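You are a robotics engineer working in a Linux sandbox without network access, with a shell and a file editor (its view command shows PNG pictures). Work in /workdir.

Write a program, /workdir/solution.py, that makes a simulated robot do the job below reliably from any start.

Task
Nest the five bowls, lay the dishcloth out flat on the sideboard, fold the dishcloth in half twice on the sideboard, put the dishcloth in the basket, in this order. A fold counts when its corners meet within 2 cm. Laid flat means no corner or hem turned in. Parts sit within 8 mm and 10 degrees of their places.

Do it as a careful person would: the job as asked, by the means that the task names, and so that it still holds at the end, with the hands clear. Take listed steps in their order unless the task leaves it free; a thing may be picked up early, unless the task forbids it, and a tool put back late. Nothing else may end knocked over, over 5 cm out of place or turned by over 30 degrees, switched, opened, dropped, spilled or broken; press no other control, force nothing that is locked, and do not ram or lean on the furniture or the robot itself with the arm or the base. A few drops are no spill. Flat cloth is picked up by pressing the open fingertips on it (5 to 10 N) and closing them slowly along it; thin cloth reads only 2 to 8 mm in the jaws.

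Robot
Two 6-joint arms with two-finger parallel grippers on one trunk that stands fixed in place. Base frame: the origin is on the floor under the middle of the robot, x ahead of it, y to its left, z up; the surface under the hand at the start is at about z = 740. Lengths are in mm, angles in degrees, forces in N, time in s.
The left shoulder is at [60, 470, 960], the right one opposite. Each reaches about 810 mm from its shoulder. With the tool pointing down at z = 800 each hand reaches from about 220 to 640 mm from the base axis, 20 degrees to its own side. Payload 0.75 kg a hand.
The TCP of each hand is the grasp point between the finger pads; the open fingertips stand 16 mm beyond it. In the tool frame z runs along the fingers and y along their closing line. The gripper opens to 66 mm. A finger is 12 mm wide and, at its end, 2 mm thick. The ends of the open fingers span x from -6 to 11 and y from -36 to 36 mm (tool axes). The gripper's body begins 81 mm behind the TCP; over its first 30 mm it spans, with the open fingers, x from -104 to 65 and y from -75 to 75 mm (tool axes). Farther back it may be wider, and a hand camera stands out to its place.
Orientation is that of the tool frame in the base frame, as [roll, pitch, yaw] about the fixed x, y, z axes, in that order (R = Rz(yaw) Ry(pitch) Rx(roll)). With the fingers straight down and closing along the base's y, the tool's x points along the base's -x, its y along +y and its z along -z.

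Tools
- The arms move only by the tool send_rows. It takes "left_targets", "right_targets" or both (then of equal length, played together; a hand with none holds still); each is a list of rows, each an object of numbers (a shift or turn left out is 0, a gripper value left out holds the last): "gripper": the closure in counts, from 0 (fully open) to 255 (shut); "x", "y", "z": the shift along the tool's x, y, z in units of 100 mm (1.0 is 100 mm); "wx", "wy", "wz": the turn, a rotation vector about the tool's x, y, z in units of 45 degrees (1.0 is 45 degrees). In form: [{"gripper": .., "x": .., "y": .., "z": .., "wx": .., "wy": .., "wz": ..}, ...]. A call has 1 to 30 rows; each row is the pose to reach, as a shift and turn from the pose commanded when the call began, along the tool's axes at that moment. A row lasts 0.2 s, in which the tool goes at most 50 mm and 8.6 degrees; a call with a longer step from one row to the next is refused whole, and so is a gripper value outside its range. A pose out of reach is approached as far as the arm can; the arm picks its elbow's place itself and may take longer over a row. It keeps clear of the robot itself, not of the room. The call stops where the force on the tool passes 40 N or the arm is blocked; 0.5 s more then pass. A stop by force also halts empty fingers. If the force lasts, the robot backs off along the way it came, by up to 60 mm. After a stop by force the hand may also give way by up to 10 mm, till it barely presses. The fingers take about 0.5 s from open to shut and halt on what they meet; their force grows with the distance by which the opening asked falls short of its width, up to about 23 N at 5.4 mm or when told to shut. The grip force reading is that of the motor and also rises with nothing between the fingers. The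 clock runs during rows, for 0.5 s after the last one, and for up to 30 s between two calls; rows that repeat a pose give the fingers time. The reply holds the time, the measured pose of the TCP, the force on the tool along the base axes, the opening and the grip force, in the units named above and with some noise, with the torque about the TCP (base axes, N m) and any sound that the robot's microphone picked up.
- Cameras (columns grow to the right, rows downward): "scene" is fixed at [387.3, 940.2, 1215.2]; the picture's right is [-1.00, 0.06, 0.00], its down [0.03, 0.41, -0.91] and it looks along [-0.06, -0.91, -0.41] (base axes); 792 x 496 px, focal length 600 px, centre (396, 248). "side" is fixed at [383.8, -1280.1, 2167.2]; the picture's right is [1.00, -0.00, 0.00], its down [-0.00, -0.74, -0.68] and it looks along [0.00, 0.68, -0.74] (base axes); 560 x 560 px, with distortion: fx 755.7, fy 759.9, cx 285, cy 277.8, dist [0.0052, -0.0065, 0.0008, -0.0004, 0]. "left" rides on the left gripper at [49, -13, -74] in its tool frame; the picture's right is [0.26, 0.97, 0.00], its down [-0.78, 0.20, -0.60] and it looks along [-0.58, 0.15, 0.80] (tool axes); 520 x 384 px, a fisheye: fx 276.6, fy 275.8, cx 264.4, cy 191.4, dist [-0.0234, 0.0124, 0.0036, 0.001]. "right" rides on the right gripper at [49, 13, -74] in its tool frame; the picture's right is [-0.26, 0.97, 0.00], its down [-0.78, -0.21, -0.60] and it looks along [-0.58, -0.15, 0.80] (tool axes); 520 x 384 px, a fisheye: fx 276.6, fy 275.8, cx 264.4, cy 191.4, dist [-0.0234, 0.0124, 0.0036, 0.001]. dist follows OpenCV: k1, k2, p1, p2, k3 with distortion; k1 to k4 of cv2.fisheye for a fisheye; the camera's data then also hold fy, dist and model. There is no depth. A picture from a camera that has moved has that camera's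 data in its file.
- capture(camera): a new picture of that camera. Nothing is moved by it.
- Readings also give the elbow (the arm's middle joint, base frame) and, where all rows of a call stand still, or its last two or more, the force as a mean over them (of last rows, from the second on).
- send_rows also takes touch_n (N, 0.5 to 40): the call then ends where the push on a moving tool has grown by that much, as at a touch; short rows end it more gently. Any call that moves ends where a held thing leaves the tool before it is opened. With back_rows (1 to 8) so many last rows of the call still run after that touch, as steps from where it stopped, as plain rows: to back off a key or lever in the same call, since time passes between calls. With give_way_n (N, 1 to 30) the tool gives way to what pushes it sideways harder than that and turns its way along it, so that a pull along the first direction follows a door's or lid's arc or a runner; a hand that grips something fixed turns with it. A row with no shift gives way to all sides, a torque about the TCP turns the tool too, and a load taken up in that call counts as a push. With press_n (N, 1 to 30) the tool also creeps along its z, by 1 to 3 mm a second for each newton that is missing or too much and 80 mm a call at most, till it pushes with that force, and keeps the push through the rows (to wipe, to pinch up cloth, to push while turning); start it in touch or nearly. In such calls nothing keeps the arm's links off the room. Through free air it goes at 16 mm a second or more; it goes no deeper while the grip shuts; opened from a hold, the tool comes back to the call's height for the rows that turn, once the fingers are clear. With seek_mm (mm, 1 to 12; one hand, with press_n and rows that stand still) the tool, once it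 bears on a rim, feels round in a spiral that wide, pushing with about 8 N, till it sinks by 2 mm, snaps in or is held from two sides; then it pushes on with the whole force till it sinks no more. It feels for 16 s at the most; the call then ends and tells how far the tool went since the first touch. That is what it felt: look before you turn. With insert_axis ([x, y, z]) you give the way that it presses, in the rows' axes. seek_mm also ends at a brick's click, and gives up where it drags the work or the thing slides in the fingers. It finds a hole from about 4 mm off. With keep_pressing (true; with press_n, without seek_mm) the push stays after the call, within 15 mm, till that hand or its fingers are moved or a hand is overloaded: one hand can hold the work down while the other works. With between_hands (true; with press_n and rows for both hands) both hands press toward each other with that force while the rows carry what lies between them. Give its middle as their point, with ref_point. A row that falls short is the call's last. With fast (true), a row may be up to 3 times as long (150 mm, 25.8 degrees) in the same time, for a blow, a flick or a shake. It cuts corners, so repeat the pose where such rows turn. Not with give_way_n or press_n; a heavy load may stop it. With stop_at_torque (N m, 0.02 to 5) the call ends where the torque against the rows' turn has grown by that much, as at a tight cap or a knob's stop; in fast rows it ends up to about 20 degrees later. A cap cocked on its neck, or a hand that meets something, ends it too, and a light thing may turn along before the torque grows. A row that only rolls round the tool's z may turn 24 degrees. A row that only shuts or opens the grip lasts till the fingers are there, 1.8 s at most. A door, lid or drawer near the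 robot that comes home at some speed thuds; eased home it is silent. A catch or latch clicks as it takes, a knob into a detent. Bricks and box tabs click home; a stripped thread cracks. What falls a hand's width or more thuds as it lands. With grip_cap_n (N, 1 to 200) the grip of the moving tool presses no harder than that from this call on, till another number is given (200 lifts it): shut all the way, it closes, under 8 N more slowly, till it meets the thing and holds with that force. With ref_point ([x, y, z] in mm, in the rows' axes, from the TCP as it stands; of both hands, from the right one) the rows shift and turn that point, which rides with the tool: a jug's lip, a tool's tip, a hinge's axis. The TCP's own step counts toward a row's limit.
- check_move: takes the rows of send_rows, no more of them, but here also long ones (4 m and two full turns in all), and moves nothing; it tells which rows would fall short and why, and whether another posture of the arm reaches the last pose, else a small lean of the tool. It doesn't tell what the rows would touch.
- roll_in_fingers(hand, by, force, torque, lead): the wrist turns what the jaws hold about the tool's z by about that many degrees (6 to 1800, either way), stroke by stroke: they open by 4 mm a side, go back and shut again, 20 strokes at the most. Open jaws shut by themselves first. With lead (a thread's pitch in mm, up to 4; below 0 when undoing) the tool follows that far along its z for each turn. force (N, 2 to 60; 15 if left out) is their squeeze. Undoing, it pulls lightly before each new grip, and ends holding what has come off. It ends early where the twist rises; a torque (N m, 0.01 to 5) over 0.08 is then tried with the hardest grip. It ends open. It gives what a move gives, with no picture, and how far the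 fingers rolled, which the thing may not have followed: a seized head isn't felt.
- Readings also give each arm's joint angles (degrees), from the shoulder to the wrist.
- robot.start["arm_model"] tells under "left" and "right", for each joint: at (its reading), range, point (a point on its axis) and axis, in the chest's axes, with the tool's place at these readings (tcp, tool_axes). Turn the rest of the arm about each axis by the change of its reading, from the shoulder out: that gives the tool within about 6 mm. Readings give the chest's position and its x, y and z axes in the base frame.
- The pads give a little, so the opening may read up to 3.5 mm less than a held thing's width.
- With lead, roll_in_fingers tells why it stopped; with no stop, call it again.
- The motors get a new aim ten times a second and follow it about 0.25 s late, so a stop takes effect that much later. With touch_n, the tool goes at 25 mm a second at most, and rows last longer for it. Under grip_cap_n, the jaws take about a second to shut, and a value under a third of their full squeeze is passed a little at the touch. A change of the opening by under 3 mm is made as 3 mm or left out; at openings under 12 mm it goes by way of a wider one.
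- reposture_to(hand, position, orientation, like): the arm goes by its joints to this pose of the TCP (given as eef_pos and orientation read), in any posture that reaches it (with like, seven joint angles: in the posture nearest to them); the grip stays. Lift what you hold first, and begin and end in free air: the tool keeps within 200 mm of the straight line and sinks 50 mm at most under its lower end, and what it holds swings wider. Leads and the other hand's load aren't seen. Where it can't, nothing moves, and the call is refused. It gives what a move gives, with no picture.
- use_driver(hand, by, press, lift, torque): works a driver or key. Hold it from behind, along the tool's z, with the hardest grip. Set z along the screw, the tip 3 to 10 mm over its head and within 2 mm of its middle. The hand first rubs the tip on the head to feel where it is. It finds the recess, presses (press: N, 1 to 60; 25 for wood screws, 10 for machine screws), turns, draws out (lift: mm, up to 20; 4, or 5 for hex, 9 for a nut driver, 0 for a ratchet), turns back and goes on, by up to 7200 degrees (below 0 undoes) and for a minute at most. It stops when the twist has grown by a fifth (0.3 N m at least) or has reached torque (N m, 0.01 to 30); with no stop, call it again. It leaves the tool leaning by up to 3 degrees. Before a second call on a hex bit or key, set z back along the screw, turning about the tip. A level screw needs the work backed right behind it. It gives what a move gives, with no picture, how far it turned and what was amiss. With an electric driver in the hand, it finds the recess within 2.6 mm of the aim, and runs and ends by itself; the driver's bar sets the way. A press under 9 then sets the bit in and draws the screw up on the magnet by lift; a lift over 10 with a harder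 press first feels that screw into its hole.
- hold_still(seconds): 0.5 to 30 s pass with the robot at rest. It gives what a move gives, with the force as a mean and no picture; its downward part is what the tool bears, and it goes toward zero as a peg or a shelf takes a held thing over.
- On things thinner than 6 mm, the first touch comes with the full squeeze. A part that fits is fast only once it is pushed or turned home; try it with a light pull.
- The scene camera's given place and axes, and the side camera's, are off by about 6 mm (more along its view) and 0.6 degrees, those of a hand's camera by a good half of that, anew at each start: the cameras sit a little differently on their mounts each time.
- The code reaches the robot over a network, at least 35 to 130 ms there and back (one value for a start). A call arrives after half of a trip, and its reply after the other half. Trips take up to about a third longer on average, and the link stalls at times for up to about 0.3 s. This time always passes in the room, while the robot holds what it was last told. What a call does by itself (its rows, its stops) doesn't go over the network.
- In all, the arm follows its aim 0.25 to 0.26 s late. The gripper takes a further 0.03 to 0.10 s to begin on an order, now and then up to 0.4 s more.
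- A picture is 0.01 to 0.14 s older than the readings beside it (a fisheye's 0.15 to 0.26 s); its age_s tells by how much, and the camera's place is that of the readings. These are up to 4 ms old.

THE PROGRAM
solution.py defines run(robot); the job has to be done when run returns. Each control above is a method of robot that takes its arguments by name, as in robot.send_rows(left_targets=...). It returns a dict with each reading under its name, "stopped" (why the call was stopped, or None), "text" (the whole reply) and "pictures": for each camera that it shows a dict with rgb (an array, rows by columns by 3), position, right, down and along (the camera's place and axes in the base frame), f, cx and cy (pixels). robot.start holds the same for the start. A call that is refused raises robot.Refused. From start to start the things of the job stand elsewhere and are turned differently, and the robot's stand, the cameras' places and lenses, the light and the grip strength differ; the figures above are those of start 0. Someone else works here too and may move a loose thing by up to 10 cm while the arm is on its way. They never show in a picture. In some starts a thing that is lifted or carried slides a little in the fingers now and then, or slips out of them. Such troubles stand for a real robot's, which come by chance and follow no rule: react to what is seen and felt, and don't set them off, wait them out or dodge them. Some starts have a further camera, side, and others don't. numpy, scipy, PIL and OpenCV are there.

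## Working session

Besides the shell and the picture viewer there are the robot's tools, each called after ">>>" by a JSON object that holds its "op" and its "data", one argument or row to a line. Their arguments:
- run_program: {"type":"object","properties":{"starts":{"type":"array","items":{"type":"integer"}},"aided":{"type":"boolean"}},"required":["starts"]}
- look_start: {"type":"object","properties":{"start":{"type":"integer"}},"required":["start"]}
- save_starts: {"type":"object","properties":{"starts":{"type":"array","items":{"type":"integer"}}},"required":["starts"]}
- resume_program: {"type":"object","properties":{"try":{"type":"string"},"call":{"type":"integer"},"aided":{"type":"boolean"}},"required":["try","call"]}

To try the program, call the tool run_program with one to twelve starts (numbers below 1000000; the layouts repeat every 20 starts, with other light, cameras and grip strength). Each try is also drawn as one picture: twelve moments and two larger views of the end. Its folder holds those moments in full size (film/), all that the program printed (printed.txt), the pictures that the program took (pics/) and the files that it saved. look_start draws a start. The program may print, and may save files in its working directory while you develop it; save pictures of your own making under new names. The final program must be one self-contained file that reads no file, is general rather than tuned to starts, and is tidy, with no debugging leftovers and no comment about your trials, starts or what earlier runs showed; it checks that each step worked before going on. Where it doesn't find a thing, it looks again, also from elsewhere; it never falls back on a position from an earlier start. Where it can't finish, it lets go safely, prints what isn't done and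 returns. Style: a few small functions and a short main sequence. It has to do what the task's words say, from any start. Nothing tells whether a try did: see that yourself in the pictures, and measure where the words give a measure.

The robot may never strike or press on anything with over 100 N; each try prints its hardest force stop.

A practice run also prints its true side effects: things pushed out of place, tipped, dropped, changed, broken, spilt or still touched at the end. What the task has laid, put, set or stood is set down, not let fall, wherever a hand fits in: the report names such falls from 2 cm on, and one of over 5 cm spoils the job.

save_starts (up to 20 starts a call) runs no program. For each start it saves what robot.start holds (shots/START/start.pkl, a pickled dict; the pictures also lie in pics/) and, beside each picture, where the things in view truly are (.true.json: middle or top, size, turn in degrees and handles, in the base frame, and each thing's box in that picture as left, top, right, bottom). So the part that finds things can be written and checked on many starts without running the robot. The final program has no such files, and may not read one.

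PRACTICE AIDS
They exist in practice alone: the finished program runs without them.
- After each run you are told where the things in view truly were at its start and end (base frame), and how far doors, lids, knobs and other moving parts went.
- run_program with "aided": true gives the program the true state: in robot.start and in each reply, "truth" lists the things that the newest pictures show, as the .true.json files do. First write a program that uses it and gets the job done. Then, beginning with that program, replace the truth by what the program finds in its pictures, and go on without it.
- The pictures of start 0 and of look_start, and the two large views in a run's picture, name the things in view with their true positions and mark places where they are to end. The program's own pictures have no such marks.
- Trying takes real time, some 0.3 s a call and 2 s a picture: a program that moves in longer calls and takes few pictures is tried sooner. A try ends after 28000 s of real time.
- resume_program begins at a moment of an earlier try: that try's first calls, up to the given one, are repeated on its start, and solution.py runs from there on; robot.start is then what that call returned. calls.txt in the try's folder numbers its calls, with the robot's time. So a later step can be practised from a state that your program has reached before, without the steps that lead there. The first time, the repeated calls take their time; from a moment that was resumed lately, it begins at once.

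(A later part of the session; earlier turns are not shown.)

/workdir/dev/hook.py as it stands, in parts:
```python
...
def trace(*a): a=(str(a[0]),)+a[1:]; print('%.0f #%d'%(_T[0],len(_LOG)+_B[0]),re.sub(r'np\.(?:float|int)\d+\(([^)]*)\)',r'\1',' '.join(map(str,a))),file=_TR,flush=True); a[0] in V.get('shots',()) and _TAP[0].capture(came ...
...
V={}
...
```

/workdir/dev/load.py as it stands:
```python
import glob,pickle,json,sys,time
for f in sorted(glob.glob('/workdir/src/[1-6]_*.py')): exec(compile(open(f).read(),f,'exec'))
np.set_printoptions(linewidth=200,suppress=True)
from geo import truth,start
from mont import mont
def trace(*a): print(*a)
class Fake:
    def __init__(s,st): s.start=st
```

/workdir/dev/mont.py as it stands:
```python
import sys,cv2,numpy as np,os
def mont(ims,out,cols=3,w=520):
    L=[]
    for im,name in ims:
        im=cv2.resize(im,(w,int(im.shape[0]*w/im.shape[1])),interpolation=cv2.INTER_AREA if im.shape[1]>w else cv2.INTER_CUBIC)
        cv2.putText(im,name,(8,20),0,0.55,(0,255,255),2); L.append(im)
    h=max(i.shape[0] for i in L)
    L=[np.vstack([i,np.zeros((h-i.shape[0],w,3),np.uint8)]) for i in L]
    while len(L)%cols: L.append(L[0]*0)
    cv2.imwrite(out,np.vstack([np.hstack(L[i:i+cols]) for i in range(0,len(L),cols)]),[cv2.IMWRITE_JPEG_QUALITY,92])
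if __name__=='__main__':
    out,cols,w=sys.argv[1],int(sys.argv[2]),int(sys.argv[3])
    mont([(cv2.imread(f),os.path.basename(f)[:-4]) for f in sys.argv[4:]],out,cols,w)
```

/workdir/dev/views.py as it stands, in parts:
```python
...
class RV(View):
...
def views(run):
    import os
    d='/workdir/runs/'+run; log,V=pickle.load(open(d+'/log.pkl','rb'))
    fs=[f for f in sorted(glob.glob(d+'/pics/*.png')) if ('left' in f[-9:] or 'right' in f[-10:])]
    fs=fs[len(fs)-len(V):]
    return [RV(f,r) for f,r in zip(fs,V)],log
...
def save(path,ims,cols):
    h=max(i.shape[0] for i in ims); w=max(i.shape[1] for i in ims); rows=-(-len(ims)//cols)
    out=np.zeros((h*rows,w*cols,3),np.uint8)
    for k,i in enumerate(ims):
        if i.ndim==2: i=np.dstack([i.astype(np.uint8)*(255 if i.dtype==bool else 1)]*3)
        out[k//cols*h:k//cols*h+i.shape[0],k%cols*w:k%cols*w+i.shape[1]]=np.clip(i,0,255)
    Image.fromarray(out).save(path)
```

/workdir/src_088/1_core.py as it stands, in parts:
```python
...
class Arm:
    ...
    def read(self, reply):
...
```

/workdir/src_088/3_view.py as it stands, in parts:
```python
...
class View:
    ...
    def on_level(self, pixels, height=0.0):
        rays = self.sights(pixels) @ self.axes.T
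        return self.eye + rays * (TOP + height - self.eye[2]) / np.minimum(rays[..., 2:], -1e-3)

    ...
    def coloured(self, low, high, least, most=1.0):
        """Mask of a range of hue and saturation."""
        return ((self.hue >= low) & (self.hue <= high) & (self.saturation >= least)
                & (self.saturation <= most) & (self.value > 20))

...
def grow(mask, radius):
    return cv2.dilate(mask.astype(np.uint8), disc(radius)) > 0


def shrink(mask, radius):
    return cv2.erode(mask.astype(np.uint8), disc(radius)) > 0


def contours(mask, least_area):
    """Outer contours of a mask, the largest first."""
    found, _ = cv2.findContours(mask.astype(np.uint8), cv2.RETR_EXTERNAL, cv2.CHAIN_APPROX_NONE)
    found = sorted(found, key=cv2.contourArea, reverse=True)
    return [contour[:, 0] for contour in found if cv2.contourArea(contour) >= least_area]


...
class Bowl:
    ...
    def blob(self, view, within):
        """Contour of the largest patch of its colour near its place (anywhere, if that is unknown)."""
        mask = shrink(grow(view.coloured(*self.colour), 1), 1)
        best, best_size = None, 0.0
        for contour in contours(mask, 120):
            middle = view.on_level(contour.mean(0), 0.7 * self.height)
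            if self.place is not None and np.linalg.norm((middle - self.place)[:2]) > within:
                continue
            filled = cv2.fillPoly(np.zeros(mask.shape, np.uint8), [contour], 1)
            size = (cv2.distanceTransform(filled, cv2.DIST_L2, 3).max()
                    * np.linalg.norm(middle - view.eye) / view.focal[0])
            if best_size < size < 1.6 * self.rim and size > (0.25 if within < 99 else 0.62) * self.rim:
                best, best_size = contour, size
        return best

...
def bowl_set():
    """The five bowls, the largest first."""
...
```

```bash
cd /workdir && for r in runs/089_start* runs/090_start*; do s=${r##*start}; f=$r/trace.txt; echo "$s cl[$(grep -h ' closed ' $f | sed -e 's/.*closed //' -e 's/|.*//' | tr -d ' ')] hang$(grep -h -m1 ' hang ' $f | sed -e 's/.*GAPS//' -e 's/ NL.*//' | tr -d ' ') f1$(grep -h 'checkpoint fold1' $f | sed -e 's/.*GAPS//' -e 's/ NL.*top/ t/' -e 's/open.*//' | tr -d ' ') sc$(grep -h -m1 ' scooped ' $f | sed -e 's/.*scooped//' -e 's/\[.*GAPS/ /' -e 's/ NL.*//' | sed 's/, /,/g')"; done; cat dev/st.py; cat runs/091_start128/trace.txt | cut -c1-170
```

```text
124 cl[[(2.5,11.8),(2.5,8.0)]] hang[10,-6,1][32,4,7] f1[2,-7,2][-1,6,2]t757 sc 3.2   [-2,-5,2] [-1,6,2]
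125 cl[[(3.4,-0.1),(3.4,-0.7)]] hang[7,-5,-1][21,-2,5] f1[4,-5,1][-2,-5,1]t758 sc 2.5   [-4,-4,2] [-1,-3,1]
126 cl[[(2.5,9.7),(2.9,11.4)]] hang[29,-4,-3][17,1,1] f1[10,-7,1][2,0,2]t757 sc 2.5   [3,-5,2] [2,0,2]
127 cl[[(2.3,10.9),(2.5,12.3)]] hang[8,2,3][23,3,5] f1[0,0,2][1,2,1]t757 sc 2.1   [-4,0,2] [2,2,1]
128 cl[[(2.2,9.4),(2.2,10.5)]] hang[8,2,3][23,5,3] f1[0,1,2][1,2,1]t757 sc 2.4   [-5,1,2] [1,3,1]
129 cl[[(2.2,-1.0),(2.4,-0.1)]] hang[6,-4,2][20,-1,17] f1[1,2,2][1,3,1]t756 sc 2.4   [-6,1,2] [1,3,1]
130 cl[[(4.6,12.7),(2.2,-2.0)]] hang[4,9,4][29,3,1] f1[5,3,2][23,4,0]t767 sc 2.4   [4,3,2] [23,4,0]
131 cl[[(2.9,-2.4),(2.2,3.4)]] hang[16,-1,3][9,3,4] f1[1,0,2][-1,4,2]t757 sc 2.2   [-6,2,2] [0,4,2]
132 cl[[(2.2,14.4),(2.2,9.5)]] hang[17,-1,2][27,4,4] f1[2,0,1][1,2,1]t757 sc 1.9   [-7,1,2] [2,2,1]
133 cl[[(2.3,7.9),(2.3,8.4)]] hang[7,1,3][12,3,0] f1[0,1,2][2,2,1]t757 sc 2.2   [-7,1,2] [2,2,1]
134 cl[[(2.3,11.4),(2.6,12.1)]] hang[5,-2,0][13,4,5] f1[1,1,2][3,5,1]t757 sc 1.7   [2,1,2] [3,5,1]
135 cl[[(2.5,9.8),(2.3,11.4)]] hang[13,-2,2][20,6,4] f1[1,1,2][2,4,1]t757 sc 4.2   [-4,1,2] [2,4,1]
136 cl[[(2.3,8.2),(2.0,13.5)]] hang[4,-1,-9][25,2,5] f1[35,-9,0][-3,-5,1]t767 sc 2.0   [36,-9,0] [-2,-5,1]
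137 cl[[(2.3,11.3),(2.7,12.2)]] hang[25,-3,-2][31,2,5] f1[3,-2,1][2,1,1]t757 sc 2.2   [-2,0,2] [2,1,1]
138 cl[] hang f1 sc
139 cl[[(2.1,9.5),(2.4,11.1)]] hang[15,0,2][9,3,1] f1[2,-1,2][2,3,1]t757 sc 2.1   [-4,1,2] [3,3,1]
140 cl[[(2.0,12.1),(2.4,9.7)]] hang[11,-3,1][19,-1,19] f1[1,-1,2][-8,0,2]t757 sc 0.0   [2,-2,2] [-8,0,2]
141 cl[[(2.2,9.0),(2.6,14.9)]] hang[22,0,-1][29,3,4] f1[3,-3,1][2,1,1]t757 sc 0.0   [3,-3,1] [2,1,1]
142 cl[[(2.3,10.1),(2.3,10.5)]] hang[6,1,2][29,3,5] f1[0,-1,2][1,0,2]t757 sc 2.0   [-8,1,2] [2,1,1]
143 cl[[(2.1,-2.5),(2.2,1.2)]] hang[6,-1,2][23,-2,21] f1[4,0,2][-3,-1,2]t757 sc 2.2   [-5,0,2] [-2,1,2]
144 cl[[(2.4,13.0),(7.7,10.4)]] hang[10,-3,-1][29,0,-1] f1[3,-1,1][13,2,1]t759 sc 2.1   [-2,-1,2] [13,3,1]
145 cl[[(2.3,10.9),(2.3,10.4)]] hang[22,-3,-1][21,4,3] f1[4,-2,1][1,3,1]t757 sc 2.0   [-4,1,2] [1,2,1]
146 cl[[(2.3,7.2),(2.0,6.4)]] hang[10,1,-15][7,2,2] f1[27,-1,0][1,0,2]t770 sc 2.5   [24,2,-6] [1,0,2]
147 cl[[(1.9,13.1),(2.2,13.0)]] hang[3,-2,1][24,-1,24] f1[3,1,2][-5,-1,2]t756 sc 2.2   [-2,1,2] [-5,0,2]
# st.py run n_scene n_hand starts... : per start a row of the last scene crops and hand pictures
import sys,glob,cv2,numpy as np
run=sys.argv[1]; sel=sys.argv[2].split(','); rows=[]
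for s in sys.argv[3:]:
    d='runs/%s_start%s/pics/'%(run,s); L=[]
    for c in sel:
        f=sorted(glob.glob(d+'*_%s.png'%dict(s='scene',l='left',r='right')[c[0]]))[-int(c[1:])]; im=cv2.imread(f)
        im=im[130:370,220:520] if c[0]=='s' else im[0:352,40:480]
        im=cv2.resize(im,(325,260),interpolation=cv2.INTER_CUBIC); im=(255*(im/255.)**0.75).astype(np.uint8)
        cv2.putText(im,s+' '+f.split('/')[-1][:-4],(5,16),0,0.5,(0,255,255),1); L.append(im)
    rows.append(np.hstack(L))
cv2.imwrite('v/a.jpg',np.vstack(rows),[cv2.IMWRITE_JPEG_QUALITY,90])
0 #0 /workdir/runs/091_start128 1798265520.9283254
384 #264 scooped 1.9 [0.7 3.  6.3] | GAPS [-7, 3, 2] [2, 3, 1] NL [470, 131, 741] NR [472, -227, 741] top 757 open 0.51
384 #264 checkpoint scooped | GAPS [-7, 3, 2] [2, 3, 1] NL [470, 131, 741] NR [472, -227, 741] top 757 open 0.51
389 #268 P [356. 108. 774.] | GAPS [-8, 3, 2] [2, 3, 1] NL [470, 130, 741] NR [472, -227, 741] top 777 open 0.50
391 #271 P [365. 103. 796.] | GAPS [-9, 2, 2] [2, 3, 1] NL [469, 131, 741] NR [472, -227, 741] top 800 open 0.49
395 #275 P [375.  97. 814.] | GAPS [-10, 2, 1] [2, 3, 1] NL [465, 132, 741] NR [472, -227, 741] top 819 open 0.48
398 #279 P [387.  91. 835.] | GAPS [-9, 0, 6] [2, 3, 1] NL [463, 133, 741] NR [472, -227, 741] top 840 open 0.46
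406 #287 P [406.  84. 855.] | GAPS [-5, -1, 9] [1, 3, 1] NL [464, 134, 747] NR [472, -227, 741] top 859 open 0.42
```

```bash
cd /workdir && cat > dev/sc.py <<'E'
import re,glob,sys,numpy as np
for r in sorted(sum([glob.glob('runs/%s_start*'%b) for b in sys.argv[1:]],[])):
    t=open(r+'/trace.txt').read()
    c=re.search(r' crease \[(.*?)\] \[(.*?)\] \| GAPS \[(.*?)\] \[.*?\] NL \[(.*?)\]',t); s=re.search(r' scooped (\S+) \[(.*?)\] \| GAPS \[(.*?)\] \[.*?\] NL \[(.*?)\]',t)
    if not c or not s: continue
    f=lambda x:np.array(x.replace(',',' ').split(),float)
    end,spot,g0,n0=map(f,c.groups()); w=float(s[1]); off,g1,n1=map(f,s.groups()[1:])
    print(r[-3:],'NLx-spot %.0f'%(n0[0]-spot[0]),'NLy-spot %.0f'%(n0[1]-spot[1]),'w',w,'off',off,'dgap',(g1-g0)[:2],'dNL',(n1-n0)[:2])
E
python3 dev/sc.py 089 090; grep -h ' S nom\| in \| spread ' runs/090_start1{36,38,40,42,44,46}/trace.txt | cut -c1-120 | head -30
```

```text
124 NLx-spot 119 NLy-spot 24 w 3.2 off [-0.3  1.2  2.7] dgap [-4.  2.] dNL [ 2. -1.]
125 NLx-spot 115 NLy-spot 25 w 2.5 off [1.7 3.3 2.9] dgap [-8.  1.] dNL [-2.  0.]
126 NLx-spot 110 NLy-spot 30 w 2.5 off [0.7 1.3 2.4] dgap [-7.  2.] dNL [ 0. -1.]
127 NLx-spot 118 NLy-spot 21 w 2.1 off [1.6 2.8 6.2] dgap [-4.  0.] dNL [-2.  1.]
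128 NLx-spot 120 NLy-spot 23 w 2.4 off [-0.4 -0.1  2.4] dgap [-5.  0.] dNL [-6.  1.]
129 NLx-spot 124 NLy-spot 20 w 2.4 off [0.1 2.5 3.9] dgap [-7. -1.] dNL [0. 1.]
130 NLx-spot 115 NLy-spot 22 w 2.4 off [1.7 0.7 5.1] dgap [-1.  0.] dNL [0. 0.]
131 NLx-spot 122 NLy-spot 23 w 2.2 off [-0.   4.2  6.5] dgap [-7.  2.] dNL [0. 1.]
132 NLx-spot 124 NLy-spot 22 w 1.9 off [2.3 3.9 7.4] dgap [-9.  1.] dNL [2. 0.]
133 NLx-spot 132 NLy-spot 22 w 2.2 off [1.7 0.7 5.2] dgap [-7.  0.] dNL [-1.  0.]
134 NLx-spot 128 NLy-spot 18 w 1.7 off [4.7 4.1 7.3] dgap [1. 0.] dNL [ 1. -1.]
135 NLx-spot 125 NLy-spot 21 w 4.2 off [2.  0.8 3.1] dgap [-5.  0.] dNL [ 3. -2.]
136 NLx-spot 77 NLy-spot 33 w 2.0 off [-0.3  3.4  3.7] dgap [1. 0.] dNL [-3.  1.]
137 NLx-spot 118 NLy-spot 28 w 2.2 off [1.1 2.2 3.4] dgap [-5.  2.] dNL [2. 0.]
139 NLx-spot 121 NLy-spot 24 w 2.1 off [2.7 4.1 7.8] dgap [-6.  2.] dNL [ 1. -1.]
140 NLx-spot 124 NLy-spot 18 w 0.0 off [-0.8  0.1  0.5] dgap [ 1. -1.] dNL [ 0. -1.]
141 NLx-spot 136 NLy-spot 27 w 0.0 off [0.2 0.5 1.8] dgap [0. 0.] dNL [0. 0.]
142 NLx-spot 125 NLy-spot 25 w 2.0 off [1.6 3.3 7. ] dgap [-8.  2.] dNL [ 1. -1.]
143 NLx-spot 125 NLy-spot 21 w 2.2 off [0.1 1.3 4.7] dgap [-9.  0.] dNL [-2.  1.]
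144 NLx-spot 117 NLy-spot 22 w 2.1 off [1.9 2.9 8.3] dgap [-5.  0.] dNL [0. 0.]
145 NLx-spot 116 NLy-spot 22 w 2.0 off [2.4 3.7 8.2] dgap [-8.  3.] dNL [ 1. -1.]
146 NLx-spot 80 NLy-spot 30 w 2.5 off [-0.4  2.1  4.5] dgap [-3.  3.] dNL [-9.  4.]
147 NLx-spot 114 NLy-spot 19 w 2.2 off [1.9 1.5 4. ] dgap [-5.  0.] dNL [-1.  0.]
354 #256 S nom [-38, 74, -94] u 20 v -5 n -19
359 #259 S nom [-44, 72, -93] u 18 v -5 n -20
364 #262 S nom [-45, 70, -93] u 16 v -5 n -19
368 #265 S nom [-41, 74, -92] u 18 v -6 n -18
373 #268 S nom [-45, 74, -91] u 17 v -5 n -18
376 #270 S nom [-47, 73, -91] u 17 v -4 n -19
390 #280 in 2.3 [-1.   0.2  0.2] [[18.6, 34.4], [27.4, 14.8]] | GAPS [5, -10, -19] [0, -6, 0] NL [366, 133, 851] NR [470
397 #285 spread 101 | GAPS [9, -15, -9] [-3, -6, 1] NL [456, 100, 987] NR [462, -102, 741] top 987 open 0.29
374 #265 S nom [-22, 78, -104] u 3 v 5 n -13
379 #268 S nom [-21, 81, -104] u 19 v 4 n -15
384 #271 S nom [-27, 76, -105] u 16 v 3 n -19
389 #274 S nom [-25, 77, -105] u 16 v 3 n -18
393 #277 S nom [-25, 81, -103] u 22 v 4 n -16
396 #279 S nom [-22, 80, -105] u 26 v 4 n -17
409 #287 in 1.7 [-1.6 -0.1 -0.7] [[12.2, 17.1], [11.5, -11.4]] | GAPS [3, -23, -17] [1, 1, 1] NL [371, 130, 836] NR [477
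416 #292 spread 119 | GAPS [0, -22, -39] [1, 1, 1] NL [481, 87, 982] NR [458, -112, 741] top 987 open 0.28
429 #286 S nom [-20, 79, -101] u 5 v 0 n -13
434 #289 S nom [-8, 89, -98] u 16 v -1 n -7
439 #292 S nom [-10, 89, -96] u 14 v -1 n -8
444 #295 S nom [-12, 88, -97] u 15 v -2 n -8
448 #298 S nom [-12, 90, -95] u 14 v -1 n -6
451 #300 S nom [-12, 89, -96] u 18 v -2 n -6
465 #308 in 2.4 [-0.5  0.4 -0.6] [[10.1, 32.4], [12.2, 15.6]] | GAPS [4, -12, -12] [14, 6, 1] NL [384, 126, 845] NR [467
472 #313 spread 121 | GAPS [4, -13, -8] [15, 1, 1] NL [480, 81, 991] NR [458, -116, 741] top 999 open 0.29
395 #283 S nom [11, 85, -62] u 11 v 7 n -8
399 #286 S nom [-7, 83, -62] u 11 v 6 n -13
404 #289 S nom [-13, 80, -65] u 11 v 5 n -17
409 #292 S nom [-10, 81, -65] u 11 v 6 n -16
413 #295 S nom [-9, 86, -62] u 15 v 8 n -14
416 #297 S nom [-16, 81, -63] u 13 v 7 n -17
```

```bash
cd /workdir && ls runs/090_start138/pics | head -40 | tr '\n' ' '; cat dev/views.py | head -40; python3 - <<'E'
import cv2,glob,numpy as np
fs=sorted(glob.glob('/workdir/runs/090_start138/pics/*_left.png')+glob.glob('/workdir/runs/090_start138/pics/*_right.png'))[-16:]
ims=[cv2.resize(cv2.imread(f),(390,288)) for f in fs]
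cv2.imwrite('/workdir/v/a.jpg',np.vstack([np.hstack(ims[i:i+4]) for i in range(0,16,4)]),[1,88])
E
```

```text
000_left.json 000_left.png 000_right.json 000_right.png 000_scene.json 000_scene.png 000_side.json 000_side.png 005_right.json 005_right.png 007_right.json 007_right.png 010_right.json 010_right.png 012_right.json 012_right.png 014_right.json 014_right.png 017_right.json 017_right.png 019_right.json 019_right.png 022_right.json 022_right.png 026_left.json 026_left.png 028_left.json 028_left.png 031_left.json 031_left.png 033_left.json 033_left.png 036_left.json 036_left.png 038_left.json 038_left.png 041_left.json 041_left.png 043_left.json 043_left.png """load the views of a run: views(run) -> list of View-like"""
from load import *
from PIL import Image
class RV(View):
    def __init__(s,path,rec):
        pic=json.load(open(path[:-4]+'.json')); pic=pic.get('camera_data',pic); pic['rgb']=np.array(Image.open(path).convert('RGB'))
        s.path=path; s.raw=pic['rgb']; s.rec=rec
        class A: pass
        a=A(); a.joints=rec[2]; a.width=rec[3]; a.name=rec[1]; a.side=1 if rec[1]=='left' else -1
        View.__init__(s,pic,a)
    def place(s): s.eye,s.axes,s.tool=s.rec[4:7]
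def views(run):
    import os
    d='/workdir/runs/'+run; log,V=pickle.load(open(d+'/log.pkl','rb'))
    fs=[f for f in sorted(glob.glob(d+'/pics/*.png')) if ('left' in f[-9:] or 'right' in f[-10:])]
    fs=fs[len(fs)-len(V):]
    return [RV(f,r) for f,r in zip(fs,V)],log
def topview(v,x0=240,x1=650,y0=-300,y1=200,h=1,res=1.0,img=None):
    X,Y=np.meshgrid(np.arange(x1,x0,-res),np.arange(y1,y0,-res),indexing='ij')
    P=np.stack([X,Y,np.full(X.shape,TOP+h)],-1)
    return sample(v.raw if img is None else img,v.pixels(P))
def save(path,ims,cols):
    h=max(i.shape[0] for i in ims); w=max(i.shape[1] for i in ims); rows=-(-len(ims)//cols)
    out=np.zeros((h*rows,w*cols,3),np.uint8)
    for k,i in enumerate(ims):
        if i.ndim==2: i=np.dstack([i.astype(np.uint8)*(255 if i.dtype==bool else 1)]*3)
        out[k//cols*h:k//cols*h+i.shape[0],k%cols*w:k%cols*w+i.shape[1]]=np.clip(i,0,255)
    Image.fromarray(out).save(path)
```

View /workdir/v/a.jpg

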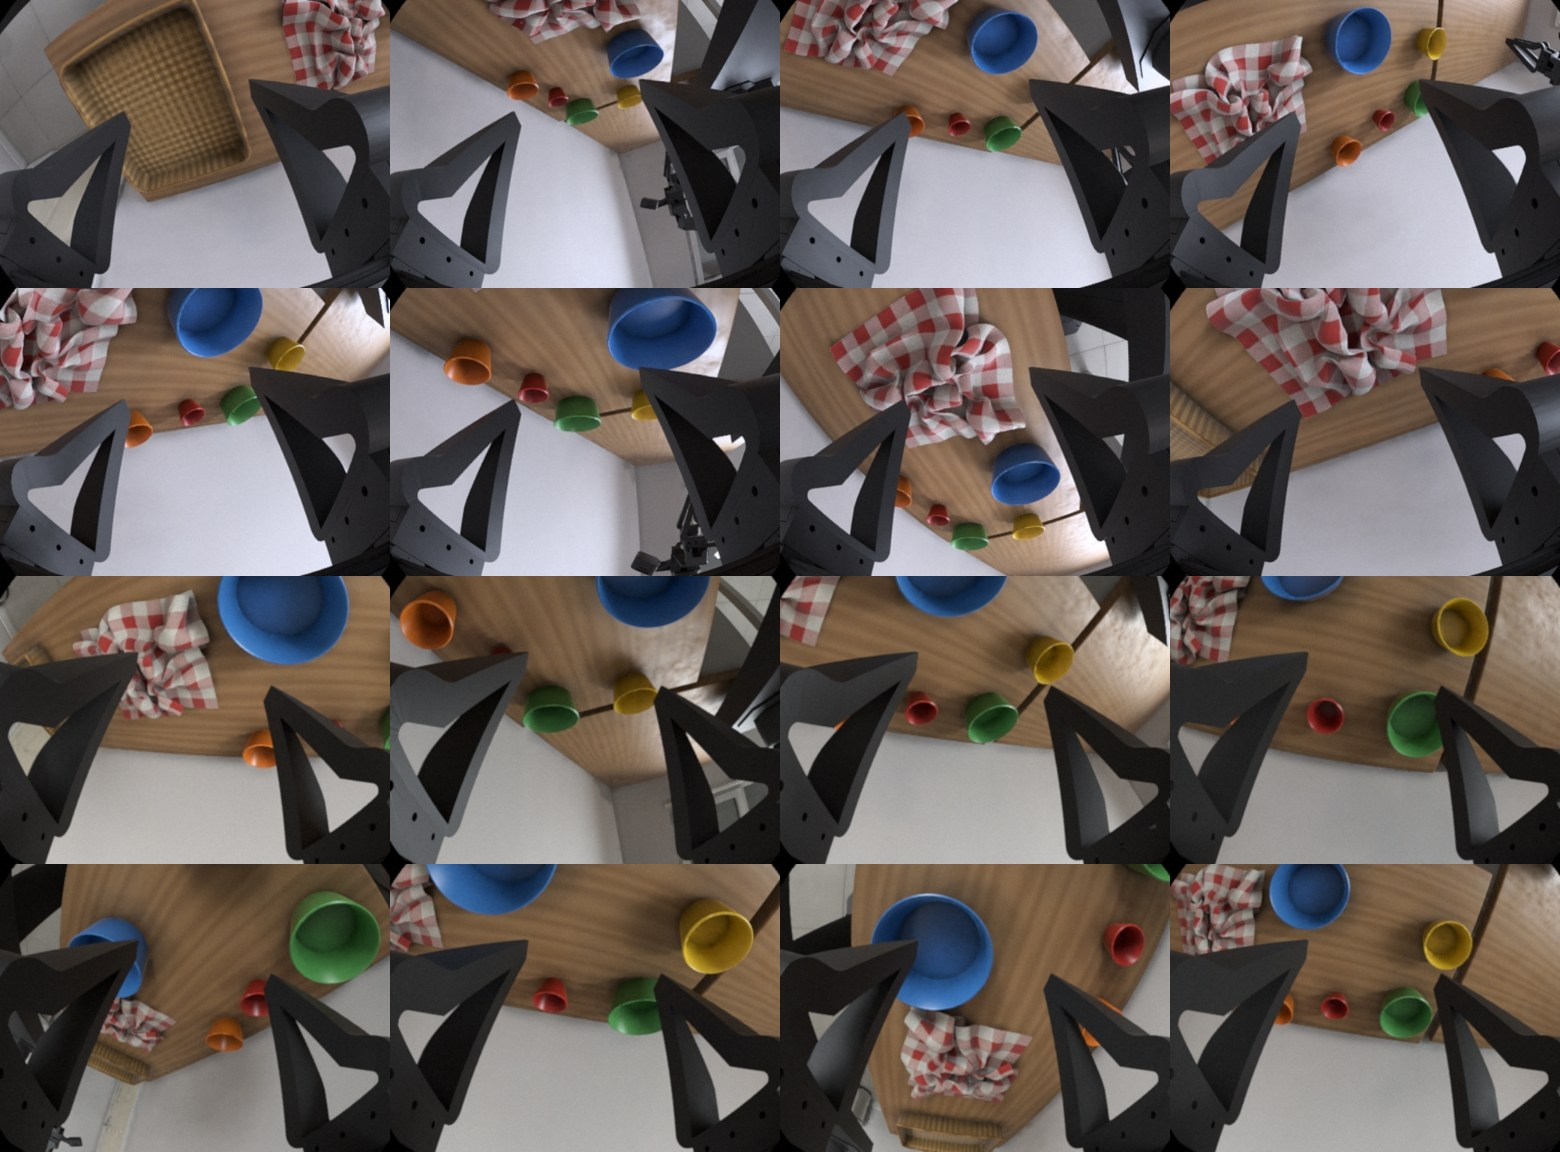

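```bash
cd /workdir/dev && cat load.py | head -20; python3 - <<'E'
from views import *
vs,log=views('090_start138')
b=bowl_set()[3]
for k,(x,y) in {1:(175,113),3:(238,200),5:(103,98),8:(345,230),9:(48,55),12:(300,225)}.items():
    v=vs[k]; w=np.s_[y-10:y+10,x-10:x+10]
    print(k,np.percentile(v.hue[w],[5,25,50,75,95]).round(),np.percentile(v.saturation[w],[5,50,95]).round(2),np.percentile(v.value[w],[5,50,95]).round(), 'blob',b.blob(v,np.inf) is not None)
v=vs[3]; 
for n,(x,y) in dict(red=(285,158),wood=(300,100),yel=(350,58),wall=(300,300)).items():
    w=np.s_[y-6:y+6,x-6:x+6]; print(n,np.percentile(v.hue[w],[5,25,50,75,95]).round(),np.percentile(v.saturation[w],[5,50,95]).round(2),v.rgb[w].mean((0,1)).round())
E
```

```text
import glob,pickle,json,sys,time
for f in sorted(glob.glob('/workdir/src/[1-6]_*.py')): exec(compile(open(f).read(),f,'exec'))
np.set_printoptions(linewidth=200,suppress=True)
from geo import truth,start
from mont import mont
def trace(*a): print(*a)
class Fake:
    def __init__(s,st): s.start=st
1 [18. 19. 21. 23. 24.] [0.73 0.84 0.91] [ 67.  87. 117.] blob False
3 [20. 21. 22. 23. 24.] [0.72 0.89 0.97] [ 64.  93. 134.] blob False
5 [17. 18. 21. 23. 24.] [0.69 0.84 0.95] [ 59.  73. 130.] blob False
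8 [21. 22. 24. 25. 25.] [0.68 0.82 0.9 ] [ 84. 128. 178.] blob False
9 [18. 18. 20. 22. 24.] [0.86 0.92 0.98] [49. 65. 78.] blob True
12 [20. 23. 25. 26. 26.] [0.62 0.85 0.88] [ 82. 127. 146.] blob False
red [-1.  1.  2.  3.  7.] [0.62 0.78 0.88] [80. 23. 20.]
wood [28. 28. 29. 29. 30.] [0.38 0.4  0.41] [145. 115.  87.]
yel [40. 40. 41. 42. 43.] [0.74 0.84 0.95] [105.  77.  17.]
wall [238. 241. 243. 244. 248.] [0.05 0.06 0.07] [191. 190. 203.]
```

```bash
cd /workdir/dev && python3 - <<'E'
from views import *
vs,log=views('090_start138')
b=bowl_set()[3]; ims=[]
for k in (1,3,5,8,9,12):
    v=vs[k]; m=shrink(grow(v.coloured(*b.colour),1),1); im=v.raw.copy(); im[m]=(255,0,255); ims.append(im)
    for c in contours(m,120):
        mid=v.on_level(c.mean(0),0.7*b.height); f=cv2.fillPoly(np.zeros(m.shape,np.uint8),[c],1)
        print(k,mid.round(),round(cv2.distanceTransform(f,cv2.DIST_L2,3).max()*np.linalg.norm(mid-v.eye)/v.focal[0],1))
save('../v/a.jpg',ims,3)
E
```

```text
1 [562. 104. 767.] 19.3
3 [579. 137. 767.] 18.6
5 [587. 133. 767.] 18.1
8 [569. 126. 767.] 17.7
9 [577. 115. 767.] 23.6
12 [584. 143. 767.] 16.7
```

View /workdir/v/a.jpg

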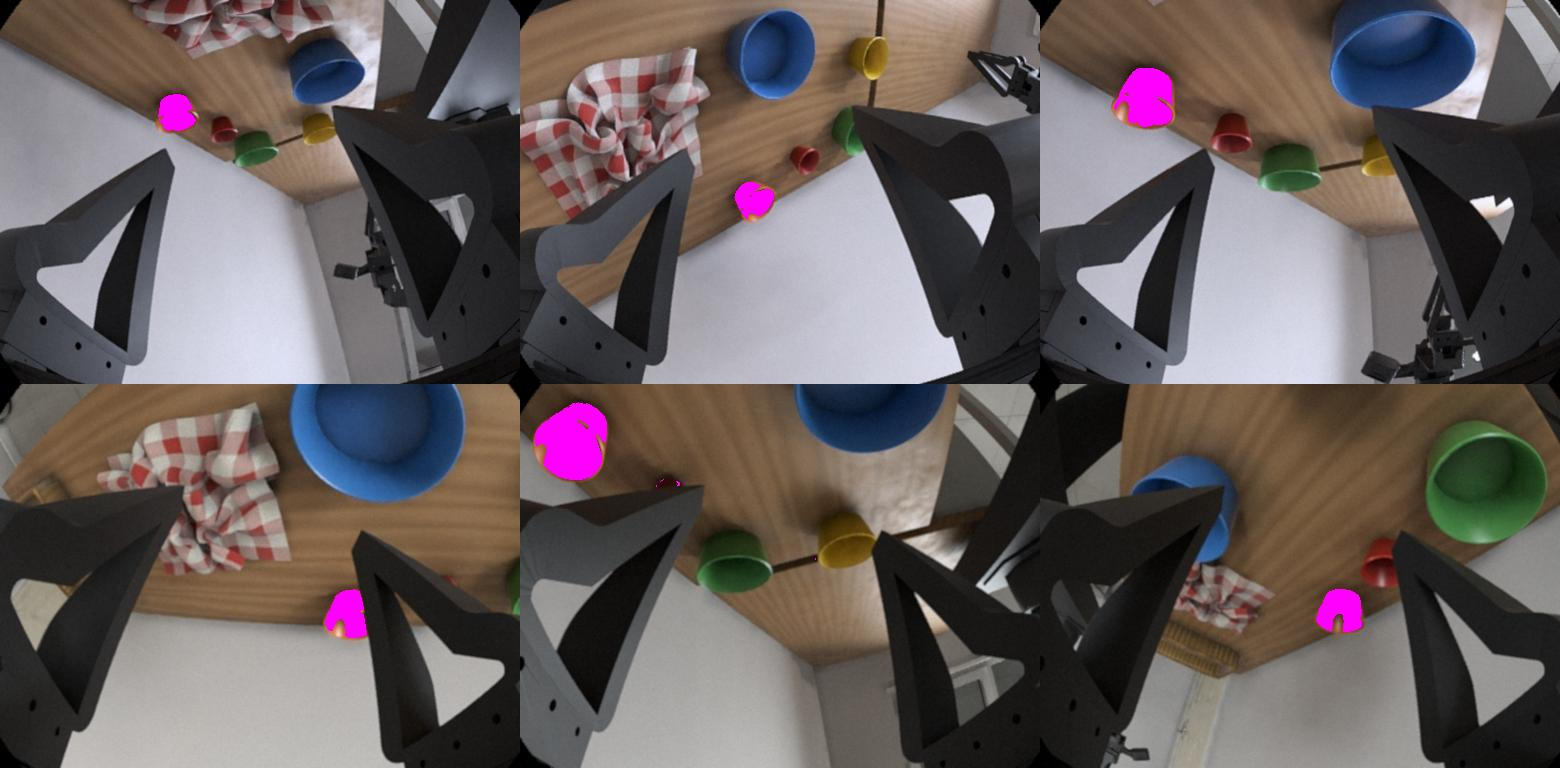

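```bash
cd /workdir && cp -r src src_091 && python3 - <<'E'
p='src/3_view.py'; s=open(p).read()
s=s.replace("""            filled = cv2.fillPoly(np.zeros(mask.shape, np.uint8), [contour], 1)
""","""            hull = cv2.convexHull(contour)        # bridges the notch that a highlight cuts
            shape = hull if cv2.contourArea(contour) > 0.8 * cv2.contourArea(hull) else contour
            filled = cv2.fillPoly(np.zeros(mask.shape, np.uint8), [shape], 1)
""")
open(p,'w').write(s)
E
cd dev && cat > t16.py <<'E'
from views import *
from multiprocessing import Pool
def f(r):
    r=r.split('/')[-1]
    d='/workdir/runs/'+r; log,V=pickle.load(open(d+'/log.pkl','rb'))
    fs=[f for f in sorted(glob.glob(d+'/pics/*.png')) if ('left' in f[-9:] or 'right' in f[-10:]) and '/000_' not in f]
    vs=[RV(f,x) for f,x in zip(fs[:16],V[:16])]; out=[]
    for b in bowl_set():
        P=np.array([v.on_level(c.mean(0),0.7*b.height) for v in vs for c in [b.blob(v,np.inf)] if c is not None]).reshape(-1,3)
        far=(np.linalg.norm(P-np.median(P,axis=0),axis=1)>60).sum() if len(P) else 0
        out.append('%d/%d'%(len(P)-far,far))
    return r[-3:]+':'+','.join(out)
with Pool(8) as p: print('  '.join(p.map(f,sorted(glob.glob('/workdir/runs/0[6789][09]_start1??')))))
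E
python3 t16.py
```

```text
100:10/0,10/0,11/0,5/1,14/0  101:11/0,9/0,7/0,9/0,14/0  102:9/1,11/1,10/1,15/0,11/1  103:10/0,12/0,11/0,13/0,9/0  104:12/1,7/3,5/2,11/0,12/1  105:12/1,6/4,6/3,13/0,11/0  106:8/1,12/1,8/1,12/1,8/0  107:12/0,13/0,5/0,15/0,12/0  108:12/1,11/0,7/1,9/0,14/0  109:12/0,12/0,11/0,13/0,7/0  110:11/0,9/0,11/0,6/0,14/0  111:13/0,13/0,6/0,14/0,9/0  112:12/1,11/0,6/0,13/0,9/0  113:13/0,13/0,10/0,14/0,7/0  114:10/0,12/1,10/1,11/0,13/1  115:13/0,12/0,10/0,14/0,9/0  116:7/1,11/1,10/1,9/0,12/1  117:13/0,12/0,8/0,8/0,14/0  118:12/1,10/0,6/3,6/0,12/0  119:12/0,7/0,11/0,6/0,14/0  120:10/0,9/0,11/0,5/1,15/0  121:11/0,12/0,9/0,9/0,14/0  122:9/1,11/1,9/1,15/0,12/1  123:11/0,12/0,11/0,13/0,9/0  115:0/0,1/0,0/0,1/0,0/2  115:0/0,1/0,0/0,1/0,1/0  124:12/1,6/3,5/3,9/0,10/1  125:11/1,8/1,8/2,13/0,12/0  126:8/1,12/1,9/1,14/1,8/0  127:12/0,12/0,5/0,15/0,12/0  128:12/1,11/1,7/0,9/0,14/0  129:9/0,12/0,11/0,14/0,8/0  130:9/0,7/0,11/0,6/0,14/0  131:13/0,13/0,5/0,14/0,9/0  132:12/1,12/0,8/0,12/0,8/0  133:12/0,12/0,9/0,12/0,7/0  134:10/0,12/1,10/1,10/0,12/1  135:11/0,11/0,9/0,14/0,9/0  136:8/1,12/1,9/1,9/0,12/1  137:13/0,12/0,8/0,8/0,14/0  138:12/0,8/1,7/1,6/0,12/0  139:12/0,12/0,11/0,7/0,14/0  140:10/0,9/1,11/0,5/1,15/0  141:12/0,13/0,9/0,9/0,14/0  142:8/2,11/1,10/1,15/0,12/1  143:11/0,12/0,11/0,13/0,8/0  144:12/1,6/3,5/2,10/0,11/0  145:12/1,8/2,12/0,14/0,11/0  146:8/1,11/1,9/1,14/1,7/0  147:12/0,10/1,4/0,15/0,12/0
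```

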